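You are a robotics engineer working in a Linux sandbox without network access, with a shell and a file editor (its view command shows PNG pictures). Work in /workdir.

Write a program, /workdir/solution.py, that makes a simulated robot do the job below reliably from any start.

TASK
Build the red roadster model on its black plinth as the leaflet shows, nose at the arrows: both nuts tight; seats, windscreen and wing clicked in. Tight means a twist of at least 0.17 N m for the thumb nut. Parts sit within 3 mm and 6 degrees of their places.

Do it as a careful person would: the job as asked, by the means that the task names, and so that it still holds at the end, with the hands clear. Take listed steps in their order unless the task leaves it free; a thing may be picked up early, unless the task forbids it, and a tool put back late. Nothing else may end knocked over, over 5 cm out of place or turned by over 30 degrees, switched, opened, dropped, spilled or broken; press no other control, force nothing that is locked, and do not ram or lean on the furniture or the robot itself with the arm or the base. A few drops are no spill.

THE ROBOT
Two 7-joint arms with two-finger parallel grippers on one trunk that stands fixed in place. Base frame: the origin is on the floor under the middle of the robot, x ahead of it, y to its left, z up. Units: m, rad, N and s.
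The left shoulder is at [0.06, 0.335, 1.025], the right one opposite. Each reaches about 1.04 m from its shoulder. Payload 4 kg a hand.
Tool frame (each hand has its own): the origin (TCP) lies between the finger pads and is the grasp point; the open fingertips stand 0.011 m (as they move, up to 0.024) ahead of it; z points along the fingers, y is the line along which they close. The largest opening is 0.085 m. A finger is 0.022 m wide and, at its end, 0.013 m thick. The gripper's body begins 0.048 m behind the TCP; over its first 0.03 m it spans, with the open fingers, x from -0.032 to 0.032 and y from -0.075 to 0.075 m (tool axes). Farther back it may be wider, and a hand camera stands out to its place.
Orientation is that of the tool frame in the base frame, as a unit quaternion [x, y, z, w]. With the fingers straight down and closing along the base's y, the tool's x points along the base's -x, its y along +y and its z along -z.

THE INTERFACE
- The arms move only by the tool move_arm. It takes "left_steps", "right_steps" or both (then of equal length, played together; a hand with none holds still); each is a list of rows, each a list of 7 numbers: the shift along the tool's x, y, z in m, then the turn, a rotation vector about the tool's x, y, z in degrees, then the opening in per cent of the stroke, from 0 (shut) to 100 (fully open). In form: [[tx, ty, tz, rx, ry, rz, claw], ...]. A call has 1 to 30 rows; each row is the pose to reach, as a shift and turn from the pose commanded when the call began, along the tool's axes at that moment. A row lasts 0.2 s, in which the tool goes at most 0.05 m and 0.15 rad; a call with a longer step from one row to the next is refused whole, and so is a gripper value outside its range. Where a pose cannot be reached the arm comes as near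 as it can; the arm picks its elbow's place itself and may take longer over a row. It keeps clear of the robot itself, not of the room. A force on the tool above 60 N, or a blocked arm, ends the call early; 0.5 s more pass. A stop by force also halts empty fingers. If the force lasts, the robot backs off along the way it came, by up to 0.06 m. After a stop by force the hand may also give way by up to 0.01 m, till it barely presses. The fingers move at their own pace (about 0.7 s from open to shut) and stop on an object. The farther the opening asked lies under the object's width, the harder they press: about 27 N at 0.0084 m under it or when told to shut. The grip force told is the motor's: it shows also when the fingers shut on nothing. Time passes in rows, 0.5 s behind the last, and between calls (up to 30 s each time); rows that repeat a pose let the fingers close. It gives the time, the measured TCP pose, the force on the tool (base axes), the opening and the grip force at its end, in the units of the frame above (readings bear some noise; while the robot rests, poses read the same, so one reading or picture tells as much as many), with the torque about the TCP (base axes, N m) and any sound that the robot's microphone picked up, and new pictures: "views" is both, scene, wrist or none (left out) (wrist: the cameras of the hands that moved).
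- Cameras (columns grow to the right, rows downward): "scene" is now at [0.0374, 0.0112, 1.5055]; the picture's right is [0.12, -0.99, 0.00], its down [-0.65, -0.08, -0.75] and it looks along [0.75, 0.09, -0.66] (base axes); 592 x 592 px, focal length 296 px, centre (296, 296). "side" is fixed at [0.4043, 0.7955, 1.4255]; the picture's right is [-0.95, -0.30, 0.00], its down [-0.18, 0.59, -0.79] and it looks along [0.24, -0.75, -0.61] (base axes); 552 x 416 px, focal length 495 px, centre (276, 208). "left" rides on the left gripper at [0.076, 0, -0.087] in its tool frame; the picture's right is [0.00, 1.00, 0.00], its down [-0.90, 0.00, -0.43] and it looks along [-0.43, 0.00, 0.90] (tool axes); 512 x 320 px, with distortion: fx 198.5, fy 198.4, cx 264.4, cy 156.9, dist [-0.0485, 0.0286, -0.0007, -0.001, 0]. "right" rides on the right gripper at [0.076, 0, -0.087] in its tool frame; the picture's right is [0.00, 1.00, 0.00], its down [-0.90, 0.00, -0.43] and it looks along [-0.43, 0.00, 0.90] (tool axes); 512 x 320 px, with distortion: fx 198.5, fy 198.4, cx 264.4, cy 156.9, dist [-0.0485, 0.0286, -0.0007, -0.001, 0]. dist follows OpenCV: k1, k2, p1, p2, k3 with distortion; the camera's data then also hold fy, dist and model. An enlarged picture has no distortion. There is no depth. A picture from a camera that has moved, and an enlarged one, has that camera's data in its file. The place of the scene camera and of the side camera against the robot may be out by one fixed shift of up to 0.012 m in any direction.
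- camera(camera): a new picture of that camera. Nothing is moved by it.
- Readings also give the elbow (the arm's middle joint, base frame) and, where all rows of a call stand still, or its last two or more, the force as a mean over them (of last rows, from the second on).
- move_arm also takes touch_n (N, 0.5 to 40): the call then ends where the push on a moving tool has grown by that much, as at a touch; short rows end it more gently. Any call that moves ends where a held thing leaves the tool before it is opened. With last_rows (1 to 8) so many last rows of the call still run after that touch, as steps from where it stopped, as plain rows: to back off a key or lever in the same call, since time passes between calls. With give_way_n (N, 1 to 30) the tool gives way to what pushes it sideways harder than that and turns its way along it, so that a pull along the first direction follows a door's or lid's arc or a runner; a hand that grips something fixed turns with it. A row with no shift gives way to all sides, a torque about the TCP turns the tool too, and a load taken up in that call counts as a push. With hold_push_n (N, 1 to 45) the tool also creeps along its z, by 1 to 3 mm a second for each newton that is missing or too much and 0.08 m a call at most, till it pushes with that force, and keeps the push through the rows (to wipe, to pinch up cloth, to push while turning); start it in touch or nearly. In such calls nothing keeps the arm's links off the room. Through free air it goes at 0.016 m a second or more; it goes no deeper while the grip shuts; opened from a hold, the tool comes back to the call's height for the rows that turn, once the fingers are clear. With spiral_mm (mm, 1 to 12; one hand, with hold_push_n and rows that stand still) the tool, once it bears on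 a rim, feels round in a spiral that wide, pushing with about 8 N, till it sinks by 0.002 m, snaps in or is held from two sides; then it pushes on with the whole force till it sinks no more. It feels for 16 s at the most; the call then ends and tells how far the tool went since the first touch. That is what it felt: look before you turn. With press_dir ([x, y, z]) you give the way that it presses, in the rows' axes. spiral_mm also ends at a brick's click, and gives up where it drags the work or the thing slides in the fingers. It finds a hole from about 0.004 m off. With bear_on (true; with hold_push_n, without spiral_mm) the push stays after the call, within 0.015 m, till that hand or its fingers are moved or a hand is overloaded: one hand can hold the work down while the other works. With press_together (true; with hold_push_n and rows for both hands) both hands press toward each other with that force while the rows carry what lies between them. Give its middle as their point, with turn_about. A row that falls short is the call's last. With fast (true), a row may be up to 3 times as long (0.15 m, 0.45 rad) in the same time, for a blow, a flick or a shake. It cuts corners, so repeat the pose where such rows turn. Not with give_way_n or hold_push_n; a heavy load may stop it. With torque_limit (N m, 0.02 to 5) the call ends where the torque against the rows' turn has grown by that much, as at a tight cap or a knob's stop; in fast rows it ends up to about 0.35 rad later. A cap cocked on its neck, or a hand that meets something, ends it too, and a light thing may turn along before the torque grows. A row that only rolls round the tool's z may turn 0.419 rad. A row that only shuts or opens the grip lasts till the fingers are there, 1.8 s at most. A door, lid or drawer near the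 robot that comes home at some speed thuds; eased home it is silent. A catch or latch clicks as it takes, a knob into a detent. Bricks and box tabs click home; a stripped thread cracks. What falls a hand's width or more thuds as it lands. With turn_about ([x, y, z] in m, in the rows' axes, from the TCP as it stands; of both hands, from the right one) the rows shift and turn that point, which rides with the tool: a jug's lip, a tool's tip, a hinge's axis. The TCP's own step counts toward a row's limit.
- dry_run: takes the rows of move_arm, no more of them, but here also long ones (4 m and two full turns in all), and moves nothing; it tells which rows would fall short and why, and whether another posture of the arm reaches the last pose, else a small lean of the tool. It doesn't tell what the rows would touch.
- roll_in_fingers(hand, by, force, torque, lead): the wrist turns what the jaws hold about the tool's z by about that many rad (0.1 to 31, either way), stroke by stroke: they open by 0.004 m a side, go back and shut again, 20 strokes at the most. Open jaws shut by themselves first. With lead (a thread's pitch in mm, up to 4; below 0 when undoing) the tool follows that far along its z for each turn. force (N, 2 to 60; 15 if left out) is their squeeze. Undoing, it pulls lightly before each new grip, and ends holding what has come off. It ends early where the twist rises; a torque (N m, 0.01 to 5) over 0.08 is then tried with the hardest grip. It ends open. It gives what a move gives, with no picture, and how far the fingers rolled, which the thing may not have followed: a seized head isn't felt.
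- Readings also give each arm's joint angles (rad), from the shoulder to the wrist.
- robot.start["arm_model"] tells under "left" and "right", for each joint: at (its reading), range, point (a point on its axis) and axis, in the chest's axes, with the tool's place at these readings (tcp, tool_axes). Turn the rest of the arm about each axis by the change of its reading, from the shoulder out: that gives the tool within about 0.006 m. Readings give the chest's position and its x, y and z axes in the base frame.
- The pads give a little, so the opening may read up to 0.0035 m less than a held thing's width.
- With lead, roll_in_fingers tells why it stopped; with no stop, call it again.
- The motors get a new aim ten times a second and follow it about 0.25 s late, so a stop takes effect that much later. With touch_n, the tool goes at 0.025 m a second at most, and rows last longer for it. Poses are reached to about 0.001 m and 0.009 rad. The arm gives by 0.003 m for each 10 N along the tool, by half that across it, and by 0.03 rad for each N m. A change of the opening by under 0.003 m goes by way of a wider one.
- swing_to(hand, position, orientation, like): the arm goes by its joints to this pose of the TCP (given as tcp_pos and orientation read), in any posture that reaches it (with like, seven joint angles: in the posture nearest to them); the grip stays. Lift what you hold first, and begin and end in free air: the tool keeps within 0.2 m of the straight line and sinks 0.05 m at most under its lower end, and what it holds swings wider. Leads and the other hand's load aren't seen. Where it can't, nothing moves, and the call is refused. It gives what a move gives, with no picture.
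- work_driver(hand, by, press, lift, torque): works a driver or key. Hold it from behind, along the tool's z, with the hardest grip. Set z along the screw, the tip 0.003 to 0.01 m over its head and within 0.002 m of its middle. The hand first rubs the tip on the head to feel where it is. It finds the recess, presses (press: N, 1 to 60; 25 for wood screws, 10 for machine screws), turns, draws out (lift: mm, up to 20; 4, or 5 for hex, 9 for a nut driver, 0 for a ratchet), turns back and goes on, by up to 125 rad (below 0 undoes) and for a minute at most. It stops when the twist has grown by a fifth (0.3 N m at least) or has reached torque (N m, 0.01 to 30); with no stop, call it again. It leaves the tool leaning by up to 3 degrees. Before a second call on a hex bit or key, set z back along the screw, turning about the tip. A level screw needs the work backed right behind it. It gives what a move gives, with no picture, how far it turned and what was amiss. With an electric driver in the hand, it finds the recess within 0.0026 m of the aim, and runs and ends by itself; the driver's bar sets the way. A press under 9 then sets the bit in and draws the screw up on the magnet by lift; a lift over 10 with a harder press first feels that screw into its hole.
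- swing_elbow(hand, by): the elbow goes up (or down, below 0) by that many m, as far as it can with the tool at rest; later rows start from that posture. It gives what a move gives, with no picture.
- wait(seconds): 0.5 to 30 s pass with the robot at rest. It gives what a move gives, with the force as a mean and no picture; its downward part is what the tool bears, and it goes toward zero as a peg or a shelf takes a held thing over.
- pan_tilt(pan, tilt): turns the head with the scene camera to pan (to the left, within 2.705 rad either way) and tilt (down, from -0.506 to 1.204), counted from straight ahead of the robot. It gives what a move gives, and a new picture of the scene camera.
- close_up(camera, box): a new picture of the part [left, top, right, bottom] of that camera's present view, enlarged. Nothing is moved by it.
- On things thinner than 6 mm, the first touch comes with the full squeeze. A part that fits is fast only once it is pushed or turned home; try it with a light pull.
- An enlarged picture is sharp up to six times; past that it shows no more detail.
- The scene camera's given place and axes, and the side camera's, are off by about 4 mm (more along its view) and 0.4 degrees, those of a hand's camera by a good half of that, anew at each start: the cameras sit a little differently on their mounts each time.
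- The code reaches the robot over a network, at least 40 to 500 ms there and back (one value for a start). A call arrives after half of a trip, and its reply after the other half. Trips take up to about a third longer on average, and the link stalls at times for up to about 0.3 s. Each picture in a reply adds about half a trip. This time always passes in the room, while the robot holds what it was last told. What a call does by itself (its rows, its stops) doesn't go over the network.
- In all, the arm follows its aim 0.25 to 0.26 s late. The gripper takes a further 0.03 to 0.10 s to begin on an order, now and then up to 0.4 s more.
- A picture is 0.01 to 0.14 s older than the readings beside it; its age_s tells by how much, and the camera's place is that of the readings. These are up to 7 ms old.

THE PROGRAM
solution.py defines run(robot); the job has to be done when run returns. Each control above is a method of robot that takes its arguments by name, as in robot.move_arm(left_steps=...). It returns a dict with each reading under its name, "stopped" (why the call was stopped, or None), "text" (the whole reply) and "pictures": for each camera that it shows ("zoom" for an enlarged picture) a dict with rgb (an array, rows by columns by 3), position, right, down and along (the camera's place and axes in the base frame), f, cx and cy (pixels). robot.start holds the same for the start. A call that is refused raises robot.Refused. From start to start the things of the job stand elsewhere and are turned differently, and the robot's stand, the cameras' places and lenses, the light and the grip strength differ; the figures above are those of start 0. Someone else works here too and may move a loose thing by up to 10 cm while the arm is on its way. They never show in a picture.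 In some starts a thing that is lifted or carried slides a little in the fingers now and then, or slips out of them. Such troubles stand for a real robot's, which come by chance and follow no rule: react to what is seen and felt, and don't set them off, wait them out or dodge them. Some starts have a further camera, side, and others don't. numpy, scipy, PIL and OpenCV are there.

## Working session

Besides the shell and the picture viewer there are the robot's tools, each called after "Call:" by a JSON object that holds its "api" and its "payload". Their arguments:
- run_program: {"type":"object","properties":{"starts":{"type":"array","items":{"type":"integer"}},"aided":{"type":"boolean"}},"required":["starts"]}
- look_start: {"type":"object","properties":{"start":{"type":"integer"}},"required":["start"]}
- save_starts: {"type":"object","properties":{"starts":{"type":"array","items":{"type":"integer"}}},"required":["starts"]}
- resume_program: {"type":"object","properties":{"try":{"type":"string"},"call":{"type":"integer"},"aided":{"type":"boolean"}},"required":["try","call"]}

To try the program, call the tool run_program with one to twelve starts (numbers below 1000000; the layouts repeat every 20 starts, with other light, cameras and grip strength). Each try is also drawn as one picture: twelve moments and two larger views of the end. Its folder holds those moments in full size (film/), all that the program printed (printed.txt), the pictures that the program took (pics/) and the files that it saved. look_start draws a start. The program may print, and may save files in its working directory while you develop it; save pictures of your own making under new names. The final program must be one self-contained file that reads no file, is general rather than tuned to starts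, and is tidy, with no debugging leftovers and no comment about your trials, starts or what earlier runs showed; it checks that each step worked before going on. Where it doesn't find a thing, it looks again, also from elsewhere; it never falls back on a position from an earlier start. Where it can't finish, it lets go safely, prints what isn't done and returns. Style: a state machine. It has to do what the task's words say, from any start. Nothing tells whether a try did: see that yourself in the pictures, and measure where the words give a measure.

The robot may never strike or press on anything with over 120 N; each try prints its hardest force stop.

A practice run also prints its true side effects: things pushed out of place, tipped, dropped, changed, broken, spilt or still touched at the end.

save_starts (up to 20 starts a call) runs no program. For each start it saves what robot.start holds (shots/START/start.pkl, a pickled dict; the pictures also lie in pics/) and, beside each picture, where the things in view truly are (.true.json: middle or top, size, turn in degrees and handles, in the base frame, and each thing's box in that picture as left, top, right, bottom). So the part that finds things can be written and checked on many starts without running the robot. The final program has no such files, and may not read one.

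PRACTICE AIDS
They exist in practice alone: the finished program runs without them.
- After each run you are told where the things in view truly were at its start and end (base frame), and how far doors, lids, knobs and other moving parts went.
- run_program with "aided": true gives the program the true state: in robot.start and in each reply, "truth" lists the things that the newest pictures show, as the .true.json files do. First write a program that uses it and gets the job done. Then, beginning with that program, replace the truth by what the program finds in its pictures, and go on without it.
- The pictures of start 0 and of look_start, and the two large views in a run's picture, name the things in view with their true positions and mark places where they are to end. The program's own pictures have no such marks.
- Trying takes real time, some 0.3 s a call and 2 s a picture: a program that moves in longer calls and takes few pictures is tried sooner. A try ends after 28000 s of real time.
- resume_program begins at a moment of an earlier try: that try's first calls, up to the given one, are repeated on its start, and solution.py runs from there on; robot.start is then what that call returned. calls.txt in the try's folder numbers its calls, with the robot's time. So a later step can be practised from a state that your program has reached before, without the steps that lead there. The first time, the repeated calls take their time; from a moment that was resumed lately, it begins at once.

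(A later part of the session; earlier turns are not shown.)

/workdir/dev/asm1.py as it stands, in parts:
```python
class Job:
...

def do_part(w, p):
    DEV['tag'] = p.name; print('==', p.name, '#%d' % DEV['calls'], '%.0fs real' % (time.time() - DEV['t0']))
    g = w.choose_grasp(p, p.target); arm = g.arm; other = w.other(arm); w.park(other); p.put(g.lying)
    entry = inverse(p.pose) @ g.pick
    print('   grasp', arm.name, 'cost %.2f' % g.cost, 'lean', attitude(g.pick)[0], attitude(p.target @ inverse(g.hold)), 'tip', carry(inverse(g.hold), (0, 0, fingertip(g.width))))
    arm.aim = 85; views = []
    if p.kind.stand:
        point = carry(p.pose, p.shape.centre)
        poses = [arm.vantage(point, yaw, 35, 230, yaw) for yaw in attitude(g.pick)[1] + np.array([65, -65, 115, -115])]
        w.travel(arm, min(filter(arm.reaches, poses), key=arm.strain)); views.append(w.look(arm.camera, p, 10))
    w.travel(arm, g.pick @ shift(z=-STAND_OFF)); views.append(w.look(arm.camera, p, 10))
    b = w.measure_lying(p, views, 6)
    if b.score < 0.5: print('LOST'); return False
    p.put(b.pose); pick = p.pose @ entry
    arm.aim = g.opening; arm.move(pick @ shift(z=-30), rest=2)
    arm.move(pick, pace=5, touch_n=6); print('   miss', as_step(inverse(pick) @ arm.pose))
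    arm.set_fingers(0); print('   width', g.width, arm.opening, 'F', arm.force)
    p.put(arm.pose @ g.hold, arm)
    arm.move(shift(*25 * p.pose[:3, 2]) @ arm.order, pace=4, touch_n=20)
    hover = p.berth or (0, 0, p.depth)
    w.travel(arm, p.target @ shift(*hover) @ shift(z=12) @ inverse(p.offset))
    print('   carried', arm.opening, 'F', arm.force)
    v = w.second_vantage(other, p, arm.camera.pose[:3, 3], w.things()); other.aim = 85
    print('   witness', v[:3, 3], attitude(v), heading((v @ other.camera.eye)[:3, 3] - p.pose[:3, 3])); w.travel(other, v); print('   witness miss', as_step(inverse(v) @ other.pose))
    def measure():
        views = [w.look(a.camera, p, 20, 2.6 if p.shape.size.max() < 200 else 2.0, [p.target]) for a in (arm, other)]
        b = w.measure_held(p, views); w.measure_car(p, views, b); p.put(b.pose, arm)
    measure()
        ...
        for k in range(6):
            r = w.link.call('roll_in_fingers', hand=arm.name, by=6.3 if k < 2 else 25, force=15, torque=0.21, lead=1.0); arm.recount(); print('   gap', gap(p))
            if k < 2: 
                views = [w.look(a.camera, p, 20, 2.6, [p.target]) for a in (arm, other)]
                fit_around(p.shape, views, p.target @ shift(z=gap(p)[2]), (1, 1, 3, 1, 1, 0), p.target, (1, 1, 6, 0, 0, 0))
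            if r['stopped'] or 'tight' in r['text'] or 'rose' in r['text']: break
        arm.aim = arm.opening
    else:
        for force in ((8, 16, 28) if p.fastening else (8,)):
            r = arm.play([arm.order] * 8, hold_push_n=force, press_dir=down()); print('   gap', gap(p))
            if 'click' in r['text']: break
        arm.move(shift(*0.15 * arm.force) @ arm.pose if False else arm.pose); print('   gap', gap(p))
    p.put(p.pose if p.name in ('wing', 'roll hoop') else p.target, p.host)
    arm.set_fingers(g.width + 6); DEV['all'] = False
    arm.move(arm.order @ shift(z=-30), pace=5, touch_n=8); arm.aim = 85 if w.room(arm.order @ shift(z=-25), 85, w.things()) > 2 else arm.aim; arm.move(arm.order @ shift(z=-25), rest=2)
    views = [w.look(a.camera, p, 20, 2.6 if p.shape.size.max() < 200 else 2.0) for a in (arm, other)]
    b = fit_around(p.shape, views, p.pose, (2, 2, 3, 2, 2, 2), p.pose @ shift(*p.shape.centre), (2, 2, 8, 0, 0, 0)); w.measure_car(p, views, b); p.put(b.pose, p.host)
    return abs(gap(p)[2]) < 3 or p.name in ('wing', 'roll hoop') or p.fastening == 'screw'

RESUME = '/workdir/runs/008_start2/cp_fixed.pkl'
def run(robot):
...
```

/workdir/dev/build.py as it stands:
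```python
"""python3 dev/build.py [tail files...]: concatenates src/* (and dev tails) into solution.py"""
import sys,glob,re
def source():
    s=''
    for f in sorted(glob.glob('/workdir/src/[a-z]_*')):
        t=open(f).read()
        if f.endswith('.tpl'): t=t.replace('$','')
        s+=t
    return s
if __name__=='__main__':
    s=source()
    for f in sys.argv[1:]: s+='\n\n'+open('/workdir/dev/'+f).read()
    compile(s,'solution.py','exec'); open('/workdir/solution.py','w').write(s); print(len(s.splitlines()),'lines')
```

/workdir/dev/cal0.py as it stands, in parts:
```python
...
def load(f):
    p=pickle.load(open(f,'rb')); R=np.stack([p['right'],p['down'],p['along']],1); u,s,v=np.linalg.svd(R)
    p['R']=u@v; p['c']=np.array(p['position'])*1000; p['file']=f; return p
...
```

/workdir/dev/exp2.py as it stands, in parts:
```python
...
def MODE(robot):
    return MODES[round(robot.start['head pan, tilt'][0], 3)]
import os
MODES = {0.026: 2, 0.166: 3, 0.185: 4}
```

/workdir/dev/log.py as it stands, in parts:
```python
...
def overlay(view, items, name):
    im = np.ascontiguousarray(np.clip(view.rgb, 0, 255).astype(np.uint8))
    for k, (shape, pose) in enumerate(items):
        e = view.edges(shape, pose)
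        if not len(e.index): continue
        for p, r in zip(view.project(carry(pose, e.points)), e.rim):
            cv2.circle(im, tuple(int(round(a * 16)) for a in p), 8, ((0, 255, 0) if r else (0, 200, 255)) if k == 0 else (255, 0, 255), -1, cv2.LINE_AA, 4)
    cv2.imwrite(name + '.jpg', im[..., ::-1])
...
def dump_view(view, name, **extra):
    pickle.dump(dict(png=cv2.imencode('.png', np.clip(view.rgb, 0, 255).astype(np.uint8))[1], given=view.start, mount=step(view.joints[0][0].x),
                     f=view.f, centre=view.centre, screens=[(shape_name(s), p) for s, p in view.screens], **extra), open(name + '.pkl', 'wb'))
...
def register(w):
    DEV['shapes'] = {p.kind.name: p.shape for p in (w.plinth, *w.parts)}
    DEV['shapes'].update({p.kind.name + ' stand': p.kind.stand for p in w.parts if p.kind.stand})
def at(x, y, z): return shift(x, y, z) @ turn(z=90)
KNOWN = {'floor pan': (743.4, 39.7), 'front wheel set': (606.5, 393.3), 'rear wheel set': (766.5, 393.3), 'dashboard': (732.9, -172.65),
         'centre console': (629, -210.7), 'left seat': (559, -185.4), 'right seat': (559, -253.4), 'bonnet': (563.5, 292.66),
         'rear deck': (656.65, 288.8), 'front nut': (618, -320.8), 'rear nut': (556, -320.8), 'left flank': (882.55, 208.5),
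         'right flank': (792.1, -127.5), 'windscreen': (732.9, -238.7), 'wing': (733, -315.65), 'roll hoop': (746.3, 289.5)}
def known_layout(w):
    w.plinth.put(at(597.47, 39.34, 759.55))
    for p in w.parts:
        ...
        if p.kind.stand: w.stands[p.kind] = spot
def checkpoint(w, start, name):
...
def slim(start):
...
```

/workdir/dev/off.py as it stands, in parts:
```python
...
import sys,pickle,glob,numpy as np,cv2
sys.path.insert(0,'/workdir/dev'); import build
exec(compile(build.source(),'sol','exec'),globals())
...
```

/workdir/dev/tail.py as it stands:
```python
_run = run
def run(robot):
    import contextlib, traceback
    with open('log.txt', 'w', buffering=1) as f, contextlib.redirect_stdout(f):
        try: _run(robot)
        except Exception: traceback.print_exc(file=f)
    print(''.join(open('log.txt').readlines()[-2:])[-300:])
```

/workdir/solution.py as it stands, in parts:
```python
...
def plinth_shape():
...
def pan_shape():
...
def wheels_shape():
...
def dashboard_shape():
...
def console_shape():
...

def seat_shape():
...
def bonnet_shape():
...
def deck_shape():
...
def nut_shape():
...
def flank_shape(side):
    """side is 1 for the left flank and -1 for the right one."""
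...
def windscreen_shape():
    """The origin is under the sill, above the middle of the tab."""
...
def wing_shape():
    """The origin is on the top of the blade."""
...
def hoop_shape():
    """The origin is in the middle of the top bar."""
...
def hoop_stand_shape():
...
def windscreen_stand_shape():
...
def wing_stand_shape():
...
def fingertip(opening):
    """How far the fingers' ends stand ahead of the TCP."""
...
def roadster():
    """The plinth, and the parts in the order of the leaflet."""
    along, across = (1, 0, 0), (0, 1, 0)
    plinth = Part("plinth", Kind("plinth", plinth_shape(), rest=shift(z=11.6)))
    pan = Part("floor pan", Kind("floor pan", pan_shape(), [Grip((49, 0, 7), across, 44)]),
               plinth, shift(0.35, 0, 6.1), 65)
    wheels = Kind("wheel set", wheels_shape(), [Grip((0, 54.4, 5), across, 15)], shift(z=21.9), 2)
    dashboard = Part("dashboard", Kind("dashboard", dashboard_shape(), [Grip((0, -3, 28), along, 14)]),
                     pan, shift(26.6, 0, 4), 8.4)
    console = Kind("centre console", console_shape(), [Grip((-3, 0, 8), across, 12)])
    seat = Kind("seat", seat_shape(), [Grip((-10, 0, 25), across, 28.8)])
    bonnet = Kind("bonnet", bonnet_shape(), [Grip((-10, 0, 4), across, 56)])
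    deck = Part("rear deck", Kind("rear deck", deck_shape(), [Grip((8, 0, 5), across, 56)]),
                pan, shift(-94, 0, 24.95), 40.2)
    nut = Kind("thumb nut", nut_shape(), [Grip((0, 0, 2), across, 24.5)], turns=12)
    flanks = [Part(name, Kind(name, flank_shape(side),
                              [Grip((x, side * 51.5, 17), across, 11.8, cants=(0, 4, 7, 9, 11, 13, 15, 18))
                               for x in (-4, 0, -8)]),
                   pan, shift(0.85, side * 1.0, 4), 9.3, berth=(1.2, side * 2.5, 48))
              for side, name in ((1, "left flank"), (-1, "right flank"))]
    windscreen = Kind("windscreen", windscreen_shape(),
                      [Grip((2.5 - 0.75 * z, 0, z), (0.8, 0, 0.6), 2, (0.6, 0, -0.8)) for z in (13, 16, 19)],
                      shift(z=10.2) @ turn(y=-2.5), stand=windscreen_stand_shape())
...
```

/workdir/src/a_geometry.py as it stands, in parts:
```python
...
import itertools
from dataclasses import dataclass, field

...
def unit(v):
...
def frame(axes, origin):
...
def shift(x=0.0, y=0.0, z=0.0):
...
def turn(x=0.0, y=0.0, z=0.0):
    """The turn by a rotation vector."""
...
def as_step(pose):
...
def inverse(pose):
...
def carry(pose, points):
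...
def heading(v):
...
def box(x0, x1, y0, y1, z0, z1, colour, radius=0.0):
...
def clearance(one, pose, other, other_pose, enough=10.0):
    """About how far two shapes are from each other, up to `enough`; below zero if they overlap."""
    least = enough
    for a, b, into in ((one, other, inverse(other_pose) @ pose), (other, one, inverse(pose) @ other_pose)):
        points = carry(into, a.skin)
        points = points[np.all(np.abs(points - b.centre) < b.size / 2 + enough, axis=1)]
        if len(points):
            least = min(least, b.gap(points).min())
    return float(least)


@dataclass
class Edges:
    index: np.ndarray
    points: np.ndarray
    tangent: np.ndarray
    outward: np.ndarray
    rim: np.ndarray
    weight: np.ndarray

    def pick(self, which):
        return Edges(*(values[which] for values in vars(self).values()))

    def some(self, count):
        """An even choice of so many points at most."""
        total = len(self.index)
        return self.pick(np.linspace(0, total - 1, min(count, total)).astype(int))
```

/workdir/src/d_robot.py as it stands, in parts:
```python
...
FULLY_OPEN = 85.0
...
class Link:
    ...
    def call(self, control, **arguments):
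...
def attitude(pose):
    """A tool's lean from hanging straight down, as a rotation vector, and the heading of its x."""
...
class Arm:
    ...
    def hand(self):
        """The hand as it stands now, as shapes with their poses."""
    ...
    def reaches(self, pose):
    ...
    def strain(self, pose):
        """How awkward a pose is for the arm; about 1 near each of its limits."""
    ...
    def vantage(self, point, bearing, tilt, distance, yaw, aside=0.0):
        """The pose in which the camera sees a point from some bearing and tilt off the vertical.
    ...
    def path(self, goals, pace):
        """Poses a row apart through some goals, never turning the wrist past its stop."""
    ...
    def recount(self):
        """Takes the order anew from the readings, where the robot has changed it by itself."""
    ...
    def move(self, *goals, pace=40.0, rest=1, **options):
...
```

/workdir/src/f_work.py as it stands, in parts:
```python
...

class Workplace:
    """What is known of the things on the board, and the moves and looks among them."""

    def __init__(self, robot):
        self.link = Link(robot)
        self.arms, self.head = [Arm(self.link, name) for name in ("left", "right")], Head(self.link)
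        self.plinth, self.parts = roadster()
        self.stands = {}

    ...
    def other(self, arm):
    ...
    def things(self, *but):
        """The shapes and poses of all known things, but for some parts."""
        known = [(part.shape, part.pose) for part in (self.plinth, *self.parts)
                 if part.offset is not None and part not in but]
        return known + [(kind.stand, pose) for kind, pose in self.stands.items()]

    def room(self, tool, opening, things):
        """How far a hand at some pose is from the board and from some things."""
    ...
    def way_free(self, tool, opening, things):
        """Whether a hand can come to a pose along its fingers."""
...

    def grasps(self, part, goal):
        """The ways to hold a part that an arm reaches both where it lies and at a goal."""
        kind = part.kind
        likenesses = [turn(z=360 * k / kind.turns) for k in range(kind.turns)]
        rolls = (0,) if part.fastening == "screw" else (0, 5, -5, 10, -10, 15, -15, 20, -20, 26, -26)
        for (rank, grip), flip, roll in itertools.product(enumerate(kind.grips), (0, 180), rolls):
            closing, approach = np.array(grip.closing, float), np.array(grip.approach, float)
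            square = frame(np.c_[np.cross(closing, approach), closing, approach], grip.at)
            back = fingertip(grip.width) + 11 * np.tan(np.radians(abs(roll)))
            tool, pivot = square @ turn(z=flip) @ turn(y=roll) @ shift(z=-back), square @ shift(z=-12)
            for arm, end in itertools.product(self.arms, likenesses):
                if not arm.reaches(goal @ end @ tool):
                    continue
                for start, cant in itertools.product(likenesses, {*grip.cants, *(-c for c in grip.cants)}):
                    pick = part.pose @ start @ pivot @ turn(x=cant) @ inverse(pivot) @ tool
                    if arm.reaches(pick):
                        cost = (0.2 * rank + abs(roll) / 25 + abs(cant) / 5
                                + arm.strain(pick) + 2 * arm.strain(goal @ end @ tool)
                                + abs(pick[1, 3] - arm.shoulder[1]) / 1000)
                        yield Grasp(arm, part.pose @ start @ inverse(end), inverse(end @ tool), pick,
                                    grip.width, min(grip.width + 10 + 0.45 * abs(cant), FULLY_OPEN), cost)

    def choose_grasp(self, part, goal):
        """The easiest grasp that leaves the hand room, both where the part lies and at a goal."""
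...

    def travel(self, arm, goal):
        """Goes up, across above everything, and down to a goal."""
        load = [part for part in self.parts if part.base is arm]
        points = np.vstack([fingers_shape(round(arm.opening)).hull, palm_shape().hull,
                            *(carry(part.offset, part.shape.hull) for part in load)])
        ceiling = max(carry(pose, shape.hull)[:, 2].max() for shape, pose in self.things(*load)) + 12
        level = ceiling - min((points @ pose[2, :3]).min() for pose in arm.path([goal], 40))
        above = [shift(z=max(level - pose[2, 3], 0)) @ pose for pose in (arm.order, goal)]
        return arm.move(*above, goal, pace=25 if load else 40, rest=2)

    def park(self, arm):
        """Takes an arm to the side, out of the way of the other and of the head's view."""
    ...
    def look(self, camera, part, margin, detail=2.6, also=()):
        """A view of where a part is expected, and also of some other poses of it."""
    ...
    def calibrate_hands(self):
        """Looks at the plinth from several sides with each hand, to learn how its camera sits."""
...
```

```bash
cd /workdir && cp -r src /tmp/src_v1 && cat > src/e_kit.py <<'E'


# ---------------------------------------------------------------------------------------------
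# The parts, how they are held and where they belong
# ---------------------------------------------------------------------------------------------

X, Y, Z = (1, 0, 0), (0, 1, 0), (0, 0, 1)


@dataclass
class Grip:
    """A place for the fingers' ends on a part: the way they close, and its width there.

    The fingers come open by `play`. They may come at a cant, which the part then follows.
    """
    at: tuple
    closing: tuple
    width: float
    cants: tuple = (0,)
    play: float = 10.0

    def tool(self, roll, flip, deeper=0.0):
        """The tool's pose on the part; it comes from above, or rolled about the closing line."""
        approach = unit(np.cross(self.closing, np.cross(self.closing, (0.001, 0, 1))))
        square = frame(np.c_[np.cross(self.closing, approach), self.closing, approach], self.at)
        return square @ turn(y=roll) @ turn(z=flip) @ shift(z=deeper - fingertip(self.width))


@dataclass(eq=False)
class Kind:
    """A sort of part.

    grips serve to fit it; spares serve only to pick it up when it has fallen over. rest is its
    pose over the spot where it is laid out, and so many turns about its z look alike.
    """
    name: str
    shape: Shape
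    grips: list = field(default_factory=list)
    spares: list = field(default_factory=list)
    rest: np.ndarray = field(default_factory=shift)
    turns: int = 1
    rolls: bool = False
    stand: Shape = None

    @property
    def likenesses(self):
        return [turn(z=360 * k / self.turns) for k in range(self.turns)]

    def righted(self, pose):
        """Of the poses that look alike when a thing can roll, the most upright one."""
        return pose @ turn(y=self.rolls * heading(pose[2, [2, 0]]))


@dataclass(eq=False)
class Part:
    """A part with its seat on its host, into which it sinks by `depth`.

    A part that can't come straight down passes through its berth, given from the seat. It rides
    with its base, which is the arm that holds it, or its host once it is fitted.
    """
    name: str
    kind: Kind
    host: "Part" = None
    seat: np.ndarray = None
    depth: float = 0.0
    fastening: str = None
    berth: tuple = ()
    base: object = None
    offset: np.ndarray = None

    @property
    def shape(self):
        return self.kind.shape

    @property
    def known(self):
        return self.offset is not None

    @property
    def pose(self):
        return self.offset if self.base is None else self.base.pose @ self.offset

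    @property
    def centre(self):
        return carry(self.pose, self.shape.centre)

    @property
    def fitted(self):
        return self.host is None or self.base is self.host

    @property
    def target(self):
        return self.host.pose @ self.seat

    def put(self, pose, base=None):
        self.base, self.offset = base, pose if base is None else inverse(base.pose) @ pose


def flank_kind(name, side):
    cants = (0, 4, 7, 9, 11, 13, 15, 18)
    return Kind(name, flank_shape(side), [Grip((x, side * 51.5, 17), Y, 11.8, cants) for x in (-4, 0, -8)],
                [Grip((x, side * 47, top / 2), Z, top) for x, top in ((48, 44), (-52, 46), (25, 42))]
                + [Grip((x, side * 43.5, 22), Y, 32) for x in (48, -52)])


def roadster():
    """The plinth, and the parts in the order of the leaflet."""
    plinth = Part("plinth", Kind("plinth", plinth_shape(), rest=shift(z=11.6)))
    pan = Kind("floor pan", pan_shape(), [Grip((x, 0, 7), Y, 44) for x in (49, -55)],
               [Grip((x, 0, 8), Y, 55.5) for x in (128, -120)])
    wheels = Kind("wheel set", wheels_shape(), [Grip((0, 54.4, 5), Y, 15)],
                  [Grip((0, y, 0), X, width) for y, width in ((0, 12), (54.4, 44))],
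                  shift(z=21.9), turns=2, rolls=True)
    dashboard = Kind("dashboard", dashboard_shape(), [Grip((0, y, 28), X, 14) for y in (-3, -25)],
                     [Grip((0, y, 21.4), Z, 43) for y in (0, -30, 30)] + [Grip((0, -20, 12), X, 14)])
    console = Kind("centre console", console_shape(), [Grip((x, 0, 8), Y, 12) for x in (-3, -14, 12)],
                   [Grip((x, 0, top / 2), Z, top) for x, top in ((20, 20.7), (-16, 17))]
                   + [Grip((0, 0, 7), X, 49.7), Grip((16, 0, 8), Y, 12)])
    seat = Kind("seat", seat_shape(), [Grip((-10, 0, z), Y, 28.8) for z in (25, 31)],
                [Grip((9, 0, 5.3), Z, 10.6), Grip((1.2, 0, 5), X, 35), Grip((6, 0, 5), Y, 28.8),
                 Grip((-11.7, 0, 26), X, 11)])
    bonnet = Kind("bonnet", bonnet_shape(), [Grip((x, 0, 4), Y, 56) for x in (-10, -35, 15)],
                  [Grip((x, 0, top / 2), Z, top) for x, top in ((3, 24), (-50, 22))])
    deck = Kind("rear deck", deck_shape(), [Grip((x, 0, 5), Y, 56) for x in (8, 32, -20)],
                [Grip((x, 0, top / 2), Z, top) for x, top in ((-2, 28), (-25, 27))])
    nut = Kind("thumb nut", nut_shape(), [Grip((0, 0, 2), Y, 24.5)], [Grip((8, 0, 5.2), Z, 10.3)], turns=12)
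    windscreen = Kind("windscreen", windscreen_shape(),
                      [Grip((2.5 - 0.75 * z, y, z), (0.8, 0, 0.6), 2, (0, 3, 5), 5.5)
                       for y, z in ((0, 13), (0, 17), (8, 15), (-8, 15))],
                      [Grip((-7.5, y, 13.2), (-0.6, 0, 0.8), 34.5) for y in (32, -32)]
                      + [Grip((-7.3, y, 13), (0.8, 0, 0.6), 2) for y in (32, -32)],
                      shift(z=10.2) @ turn(y=-2.5), stand=windscreen_stand_shape())
    wing = Kind("wing", wing_shape(), [Grip((0, 0, z), X, 21.7) for z in (-11, -8)],
                [Grip((0, 34, -2), X, 21.7), Grip((0, 32, -2), Z, 4), Grip((0, 0, -20), Y, 5)],
                shift(z=29.9), turns=2, stand=wing_stand_shape())
    hoop = Kind("roll hoop", hoop_shape(), [Grip((0, y, z), X, 4.8) for y, z in ((23.5, -14), (17, -5.5))],
                [Grip((0, 20, -24), Y, 4.8), Grip((0, 0, -22), Y, 44.8)],
                shift(z=36.4), turns=2, stand=hoop_stand_shape())
    pan = Part("floor pan", pan, plinth, shift(0.35, 0, 6.1), 65)
    dashboard = Part("dashboard", dashboard, pan, shift(26.6, 0, 4), 8.4)
    deck = Part("rear deck", deck, pan, shift(-94, 0, 24.95), 40.2)
    return plinth, [
        pan,
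        Part("front wheel set", wheels, pan, shift(91.4, 0, 15.95), 12),
        Part("rear wheel set", wheels, pan, shift(-88.1, 0, 15.95), 12),
        dashboard,
        Part("centre console", console, pan, shift(-7.65, 0, 4), 7),
        Part("left seat", seat, pan, shift(-20, 24, 4), 6, "click"),
        Part("right seat", seat, pan, shift(-20, -24, 4), 6, "click"),
        Part("bonnet", bonnet, pan, shift(92.5, 0, 24.95), 40.2),
        deck,
        Part("front nut", nut, plinth, shift(66.9, 0, 60.8), 10.4, "screw"),
        Part("rear nut", nut, plinth, shift(-66.9, 0, 60.8), 10.4, "screw"),
        *(Part(name, flank_kind(name, side), pan, shift(0.85, side * 1.0, 4), 9.3, berth=(1.2, side * 2.5, 48))
          for name, side in (("left flank", 1), ("right flank", -1))),
        Part("windscreen", windscreen, dashboard, shift(0, 0, 42.9), 10, "click"),
        Part("wing", wing, deck, shift(-33.3, 0, 44), 12, "click"),
        Part("roll hoop", hoop, deck, shift(46.5, 0, 48), 12),
    ]
E
python3 - <<'E'
s=open('/workdir/src/f_work.py').read()
a=s.index('@dataclass\nclass Grasp'); b=s.index('class Workplace')
s=s[:a]+'''@dataclass
class Grasp:
    """hold: the part's pose in the tool frame; entry: the tool's pose on it as the fingers close.

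    likeness turns the part, as it is known, into the one of its like poses that these count from.
    """
    arm: Arm
    grip: Grip
    hold: np.ndarray
    cost: float
    cant: float = 0.0
    likeness: np.ndarray = field(default_factory=shift)

    @property
    def entry(self):
        pivot = shift(z=fingertip(self.grip.width) - 12)
        return inverse(self.hold) @ pivot @ turn(x=self.cant) @ inverse(pivot)

    @property
    def opening(self):
        return min(self.grip.width + self.grip.play * (1 + abs(self.cant) / 22), FULLY_OPEN)


'''+s[b:]
a=s.index('    def grasps('); b=s.index('    def travel(')
s=s[:a]+'''    def fitting_grasps(self, part):
        """The ways to hold a part in which an arm reaches its seat, whether there is room or not."""
        rolls = (0, 5, 10, 15, 20, 26, 35, 45, 55)[:1 if part.fastening == "screw" else None]
        for (rank, grip), roll, flip, likeness, arm in itertools.product(
                enumerate(part.kind.grips), {*rolls, *(-roll for roll in rolls)}, (0, 180),
                part.kind.likenesses, self.arms):
            square = grip.tool(0, 0)[:3, 2]
            tool = likeness @ shift(*-11 * np.sin(np.radians(abs(roll))) * square) @ grip.tool(roll, flip)
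            if arm.reaches(part.target @ tool):
                cost = 0.3 * rank + abs(roll) / 25 + 2 * arm.strain(part.target @ tool)
                yield Grasp(arm, grip, inverse(tool), cost)

    def spare_grasps(self, part):
        """The ways to pick up a part, however it lies, whether there is room or not."""
        for grip, roll, flip, likeness in itertools.product(
                part.kind.spares + part.kind.grips, range(0, 360, 15), (0, 180), part.kind.likenesses):
            lean = np.linalg.norm(attitude(part.pose @ likeness @ grip.tool(roll, flip))[0])
            for deeper, arm in itertools.product((8, 4, 1, -1.5) if lean < 50 else (), self.arms):
                tool = likeness @ grip.tool(roll, flip, deeper)
                if arm.reaches(part.pose @ tool):
                    yield Grasp(arm, grip, inverse(tool), lean / 30 - deeper / 8 + arm.strain(part.pose @ tool))

    def can_pick(self, part, grasp):
        pick, others = part.pose @ grasp.likeness @ grasp.entry, self.things(part)
        return (self.room(pick, grasp.grip.width, others) > 0
                and self.way_free(pick, grasp.opening, [(part.shape, part.pose), *others]))

    def can_fit(self, part, grasp):
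        return self.way_free(part.target @ inverse(grasp.hold), grasp.grip.width + 6, self.things(part))

    def direct_grasp(self, part):
        """The easiest grasp by which one hand takes a part from where it lies to its seat."""
        choices = []
        for grasp, likeness in itertools.product(self.fitting_grasps(part), part.kind.likenesses):
            turned = part.kind.turns == 2 and (part.pose @ likeness)[:3, 0] @ part.target[:3, 0] < 0
            for cant in {*grasp.grip.cants, *(-cant for cant in grasp.grip.cants)}:
                choice = replace(grasp, cant=cant, likeness=likeness)
                pick, arm = part.pose @ likeness @ choice.entry, grasp.arm
                if pick[2, 2] < -0.45 and arm.reaches(pick):
                    choice.cost += (abs(cant) / 5 + 3 * turned + arm.strain(pick)
                                    + abs(pick[1, 3] - arm.shoulder[1]) / 1000)
                    choices.append(choice)
        return next((grasp for grasp in sorted(choices, key=lambda grasp: grasp.cost)
                     if self.can_pick(part, grasp) and self.can_fit(part, grasp)), None)

'''+s[b:]
s=s.replace('''                 if part.offset is not None and part not in but]''','''                 if part.known and part not in but]''')
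open('/workdir/src/f_work.py','w').write(s)
s=open('/workdir/src/a_geometry.py').read()
s=s.replace('import dataclass, field','import dataclass, field, replace')
s=s.replace('''    least = enough
    for a, b, into''','''    least = enough
    between = np.linalg.norm(carry(pose, one.centre) - carry(other_pose, other.centre))
    if between > (np.linalg.norm(one.size) + np.linalg.norm(other.size)) / 2 + enough:
        return least
    for a, b, into''')
open('/workdir/src/a_geometry.py','w').write(s)
E
cat > /tmp/plan.py <<'E'
import sys,pickle,time; sys.path.insert(0,'/workdir/dev')
from off import *
exec(open('/workdir/dev/log.py').read())
class R: start=pickle.load(open('/workdir/shots/%s/start.pkl'%(sys.argv[1] if len(sys.argv)>1 else 0),'rb'))
w=Workplace(R); known_layout(w)
for p in w.parts:
    t=time.time(); g=w.direct_grasp(p)
    if g is None: print(p.name,'NONE')
    else:
        pick=p.pose@g.likeness@g.entry
        print('%-16s'%p.name,g.arm.name[0],'%.2f'%g.cost,'tip',carry(inverse(g.hold),(0,0,fingertip(g.grip.width))),'cant',g.cant,'lean',attitude(pick)[0][:2],attitude(p.target@inverse(g.hold))[0][:2],'open %.1f room %.1f %.1f'%(g.opening,w.room(pick,g.opening,w.things(p)),w.room(p.target@inverse(g.hold),g.grip.width+6,w.things(p))),'%.1fs'%(time.time()-t))
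    p.put(p.target,p.host)
E
python3 /tmp/plan.py 2
```

```text
floor pan        l 1.30 tip [49.    0.    8.91] cant 0 lean [-10.06   0.  ] [-10.06   0.  ] open 54.0 room 6.0 6.0 0.3s
front wheel set  l 0.39 tip [ 0.  54.4  5. ] cant 0 lean [-0.06  0.  ] [-0.06  0.  ] open 25.0 room 6.0 4.6 0.4s
rear wheel set   l 0.35 tip [ 0.  54.4  5. ] cant 0 lean [-0.06  0.  ] [-0.06  0.  ] open 25.0 room 6.0 4.4 0.3s
dashboard        r 0.98 tip [  0.   -25.    29.91] cant 0 lean [ -0. -10.] [ -0. -10.] open 24.0 room 6.0 6.0 0.5s
centre console   r 0.33 tip [-3.  0.  8.] cant 0 lean [-0.06  0.  ] [-0.06  0.  ] open 22.0 room 5.7 2.1 0.5s
left seat        r 0.29 tip [-10.  -0.  25.] cant 0 lean [-0.06  0.  ] [-0.06  0.  ] open 38.8 room 6.0 4.6 0.4s
right seat       r 0.36 tip [-10.  -0.  25.] cant 0 lean [-0.06  0.  ] [-0.06  0.  ] open 38.8 room 6.0 3.6 0.2s
bonnet           l 0.30 tip [-10.   0.   4.] cant 0 lean [-0.06  0.  ] [-0.06  0.  ] open 66.0 room 6.0 4.1 0.4s
rear deck        l 0.33 tip [8. 0. 5.] cant 0 lean [-0.06  0.  ] [-0.06  0.  ] open 66.0 room 6.0 4.2 0.3s
front nut        r 0.83 tip [0. 0. 2.] cant 0 lean [-0.   -0.06] [ 0.03 -0.05] open 34.5 room 2.8 2.5 0.2s
rear nut         r 0.03 tip [0. 0. 2.] cant 0 lean [-0.   -0.06] [ 0.03 -0.05] open 34.5 room 2.8 2.4 0.2s
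left flank       l 3.36 tip [-4.  51.5 17. ] cant 11 lean [ -0.06 -11.  ] [-0.06  0.  ] open 26.8 room 6.0 4.4 0.5s
right flank      r 4.65 tip [ -4.   -51.5   18.91] cant -15 lean [  9.71 -15.07] [ 9.94 -0.  ] open 28.6 room 6.0 0.9 0.5s
windscreen NONE
wing             r 0.12 tip [  0.   0. -11.] cant 0 lean [ 0. -0.] [ 0. -0.] open 31.7 room 6.0 4.6 0.4s
roll hoop        l 0.12 tip [ -0.   23.5 -14. ] cant 0 lean [ 0. -0.] [ 0. -0.] open 14.8 room 6.0 0.7 0.4s
```

```bash
cd /workdir && python3 - <<'E'
s=open('src/e_kit.py').read()
s=s.replace("unit(np.cross(self.closing, np.cross(self.closing, (0.001, 0, 1))))","unit(np.cross(self.closing, np.cross(self.closing, X if self.closing == Z else Z)))")
open('src/e_kit.py','w').write(s)
E
cat > /tmp/ws.py <<'E'
import sys,pickle,time; sys.path.insert(0,'/workdir/dev')
from off import *
exec(open('/workdir/dev/log.py').read())
class R: start=pickle.load(open('/workdir/shots/2/start.pkl','rb'))
w=Workplace(R); known_layout(w)
for p in w.parts[:13]: p.put(p.target,p.host)
p=w.parts[13]; wing=w.parts[14]
gs=sorted(w.fitting_grasps(p),key=lambda g:g.cost)
for g in gs[:1]+[g for g in gs if g.grip is p.kind.grips[1]][:1]:
  for cant in (0,3,-3,5,-5):
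    g=replace(g,cant=cant); pick=p.pose@g.entry
    print(g.arm.name,g.grip.at,cant,'%.1f'%g.opening,attitude(pick)[0][0].round(1),np.array([[w.room(pick@shift(z=-b),g.opening,[(q.shape,q.pose)]) for b in (0,4,8,14,22)] for q in (p,wing)]).ravel(),'%.1f'%w.room(p.target@inverse(g.hold),8,w.things(p)))
E
python3 /tmp/ws.py
```

```text
right (-7.25, 0, 13) 0 7.5 39.4 [ 2.53  2.53  2.51  2.53  3.23 -1.69 -1.69 -1.69 -1.59  3.42] 6.0
right (-7.25, 0, 13) 3 8.2 42.4 [ 2.58  2.76  2.76  2.76  3.74 -3.33 -3.33 -3.33 -3.33  0.46] 6.0
right (-7.25, 0, 13) -3 8.2 36.4 [ 2.31  2.31  2.26  2.31  2.71 -0.58 -0.16 -0.16 -0.06  6.  ] 6.0
right (-7.25, 0, 13) 5 8.8 44.4 [ 2.65  3.    3.35  3.39  4.4  -4.99 -4.99 -4.99 -4.72 -1.64] 6.0
right (-7.25, 0, 13) -5 8.8 34.4 [ 2.66  2.66  2.63  2.66  2.86  0.16  0.3  -0.26  1.72  6.  ] 6.0
right (-10.25, 0, 17) 0 7.5 39.4 [ 2.53  2.53  2.49  2.53  5.57 -1.69 -1.69 -1.69  1.1   6.  ] 6.0
right (-10.25, 0, 17) 3 8.2 42.4 [ 2.5   2.5   2.46  2.5   5.05 -3.07 -3.07 -3.07 -1.58  4.33] 6.0
right (-10.25, 0, 17) -3 8.2 36.4 [ 2.57  2.57  2.56  2.59  6.   -0.67 -0.42 -0.63  3.81  6.  ] 6.0
right (-10.25, 0, 17) 5 8.8 44.4 [ 2.65  2.98  2.96  2.98  5.08 -4.55 -4.55 -4.55 -1.37  2.22] 6.0
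right (-10.25, 0, 17) -5 8.8 34.4 [ 3.1   3.1   3.09  3.1   6.   -0.3  -0.14  0.63  5.59  6.  ] 6.0
```

```bash
cd /workdir && sed -i 's/\[(28, lug), (39, lug), (39, -80), (28, -80)\]/[(28, lug), (37, lug), (37, -80), (28, -80)]/' src/b_parts.tpl && sed -i 's/2, (0, 3, 5), 5.5)/2, (3, 5, 7, 10), 5.5)/' src/e_kit.py && python3 /tmp/plan.py 2 | tail -3
python3 - <<'E'
s=open('/workdir/dev/asm1.py').read()
s=s.replace("g = w.choose_grasp(p, p.target); arm = g.arm; other = w.other(arm); w.park(other); p.put(g.lying)\n    entry = inverse(p.pose) @ g.pick",
"g = g or w.direct_grasp(p); arm = g.arm; other = w.other(arm); w.park(other); p.put(p.pose @ g.likeness)\n    entry = g.entry; g.pick = p.pose @ entry; g.width = g.grip.width")
s=s.replace("def do_part(w, p):","def do_part(w, p, g=None, drop=None):")
s=s.replace("    hover = p.berth","""    if drop is not None:
        way = p.target[:3, 3] - p.pose[:3, 3]; way[2] = 0
        arm.move(shift(z=70) @ arm.order, pace=25); poses = arm.path([shift(*unit(way) * (drop + 50)) @ arm.order], 25)
        k = max(1, int(drop / 25)); start = arm.order; rows = []
        for i, q in enumerate(poses):
            six = as_step(inverse(start) @ q); rows.append([*map(float, six[:3] / 1000), *map(float, six[3:]), 0 if i < k - 1 else min(100, (g.width + 8) / 0.85)])
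        r = w.link.call('move_arm', **{arm.name + '_steps': rows}); arm.recount(); arm.aim = 85; arm.move(shift(z=30) @ arm.order); p.base = p.offset = None; return True
    hover = p.berth""")
s=s.replace("((8, 16, 28) if p.fastening else (8,))","((8, 13, 18) if p.fastening else (8,))").replace("if 'click' in r['text']: break","if r.get('heard'): break")
s=s[:s.index('RESUME =')]+'''
def headview(w, name):
    for a in w.arms: w.park(a)
    r = w.link.call('camera', camera='scene'); pickle.dump(r['pictures']['scene'], open(name + '_wide.pkl', 'wb'))
    v = w.head.camera.look(box(440, 940, -520, 560, 748, 800, 0).points, 1.5); dump_view(v, name); overlay(v, [], name)
    return r.get('truth')
def run(robot):
    mode = MODES[round(robot.start['head pan, tilt'][0], 3)]
    start = slim(robot.start); w = Job(robot).work; register(w); known_layout(w)
    headview(w, 'head0')
    f = w.calibrate_hands(); print('calibrated', f.score, as_step(f.pose), [a.camera.mount.x for a in w.arms])
    P = w.parts
    if mode in (2, 3):
        for k in (0, 3, 8, 13, 14, 15):
            checkpoint(w, start, P[k].name)
            if not do_part(w, P[k]): print('FAILED', P[k].name); break
        headview(w, 'head1'); return
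    plan = {4: (1, 3, 5, 7, 9, 13, 15), 5: (2, 4, 6, 8, 11, 14, 10), 6: (3, 4, 5, 12, 13, 14, 15), 7: (0, 6, 7, 9, 15, 13, 3)}[mode]
    grasps = {}
    for k, p in enumerate(P):
        if k in plan: grasps[k] = w.direct_grasp(p)
        p.put(p.target, p.host)
    targets = {k: P[k].target for k in plan}
    known_layout(w); rng = np.random.default_rng(mode)
    for k in plan:
        p = P[k]; host, seat = p.host, p.seat; p.host, p.seat = w.plinth, inverse(w.plinth.pose) @ targets[k]
        do_part(w, p, grasps[k], float(rng.uniform(10, 90)))
    truth = headview(w, 'head1'); pickle.dump(truth, open('truth.pkl', 'wb'))
    import json; print(json.dumps(truth)[:600])
    old = {(round(t['middle'][0], 2), round(t['middle'][1], 2)) for t in robot.start['truth']}
    n = 0
    for t in truth:
        c = 1000 * np.array(t['middle'])
        if min(np.hypot(c[0] / 1000 - x, c[1] / 1000 - y) for x, y in old) < 0.012 or c[2] < 700: continue
        arm = w.arms[int(c[1] < 0)]; w.park(w.other(arm)); base = heading(c - arm.shoulder)
        for j, (twist, tilts) in enumerate(((0, range(5, -60, -5)), (arm.side * 90, range(38, -60, -5)))):
            yaw = base + twist; pose = next(filter(arm.reaches, (arm.vantage(c, yaw, tilt, 250, yaw) for tilt in tilts)), None)
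            if pose is None: continue
            w.travel(arm, pose); v = arm.camera.look(box(-90, 90, -90, 90, -10, 40, 0).points + c, 2.4); v.screens = w.things() + arm.hand()[:1]
            dump_view(v, 'drop%d_%d' % (n, j), truth=t); overlay(v, [], 'drop%d_%d' % (n, j))
        n += 1
'''
import pickle
m={round(pickle.load(open(f'/workdir/shots/{s}/start.pkl','rb'))['head pan, tilt'][0],3):s for s in (2,3,4,5,6,7)}
open('/workdir/dev/exp3.py','w').write(s+'MODES = %r\n'%m); print(m)
E
python3 dev/build.py log.py exp3.py tail.py; ls shots/2/pics; head -c 500 shots/2/pics/*scene.true.json
```

```text
windscreen       r 0.90 tip [-7.83  0.   13.77] cant -3 lean [36.26 -5.34] [36.77 -5.36] open 8.2 room 1.0 5.3 0.9s
wing             r 0.12 tip [  0.   0. -11.] cant 0 lean [ 0. -0.] [ 0. -0.] open 31.7 room 6.0 4.6 0.6s
roll hoop        l 0.12 tip [ -0.   23.5 -14. ] cant 0 lean [ 0. -0.] [ 0. -0.] open 14.8 room 6.0 0.7 0.5s
{0.026: 2, 0.166: 3, 0.185: 4, 0.11: 5, 0.042: 6, 0.215: 7}
1580 lines
000_left.json
000_left.png
000_left.true.json
000_right.json
000_right.png
000_right.true.json
000_scene.json
000_scene.png
000_scene.true.json
000_side.json
000_side.png
000_side.true.json
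{"time_s": 0.0, "things": [{"name": "model floor pan", "centre": [0.743, 0.04, 0.764], "size": [0.286, 0.108, 0.032], "yaw": -90.0, "tilt": 0, "foot_top_z": [0.748, 0.78], "box": [255, 275, 324, 295]}, {"name": "model wheel set", "centre": [0.606, 0.394, 0.77], "size": [0.044, 0.124, 0.044], "yaw": -90.0, "tilt": 3, "foot_top_z": [0.747, 0.793], "box": [185, 290, 206, 321]}, {"name": "model wheel set", "centre": [0.766, 0.394, 0.77], "size": [0.044, 0.124, 0.044], "yaw": -90.0, "tilt": 3, "foot_
```

```bash
cd /workdir && sed -i "s/'middle'/'centre'/g; s/    headview(w, 'head0')/    truth0 = headview(w, 'head0')/; s/for t in robot.start\['truth'\]/for t in truth0/; s/    return r.get('truth')/    t = r.get('truth'); return t['things'] if isinstance(t, dict) else t/" dev/exp3.py && python3 dev/build.py log.py exp3.py tail.py
```

```text
1580 lines
```

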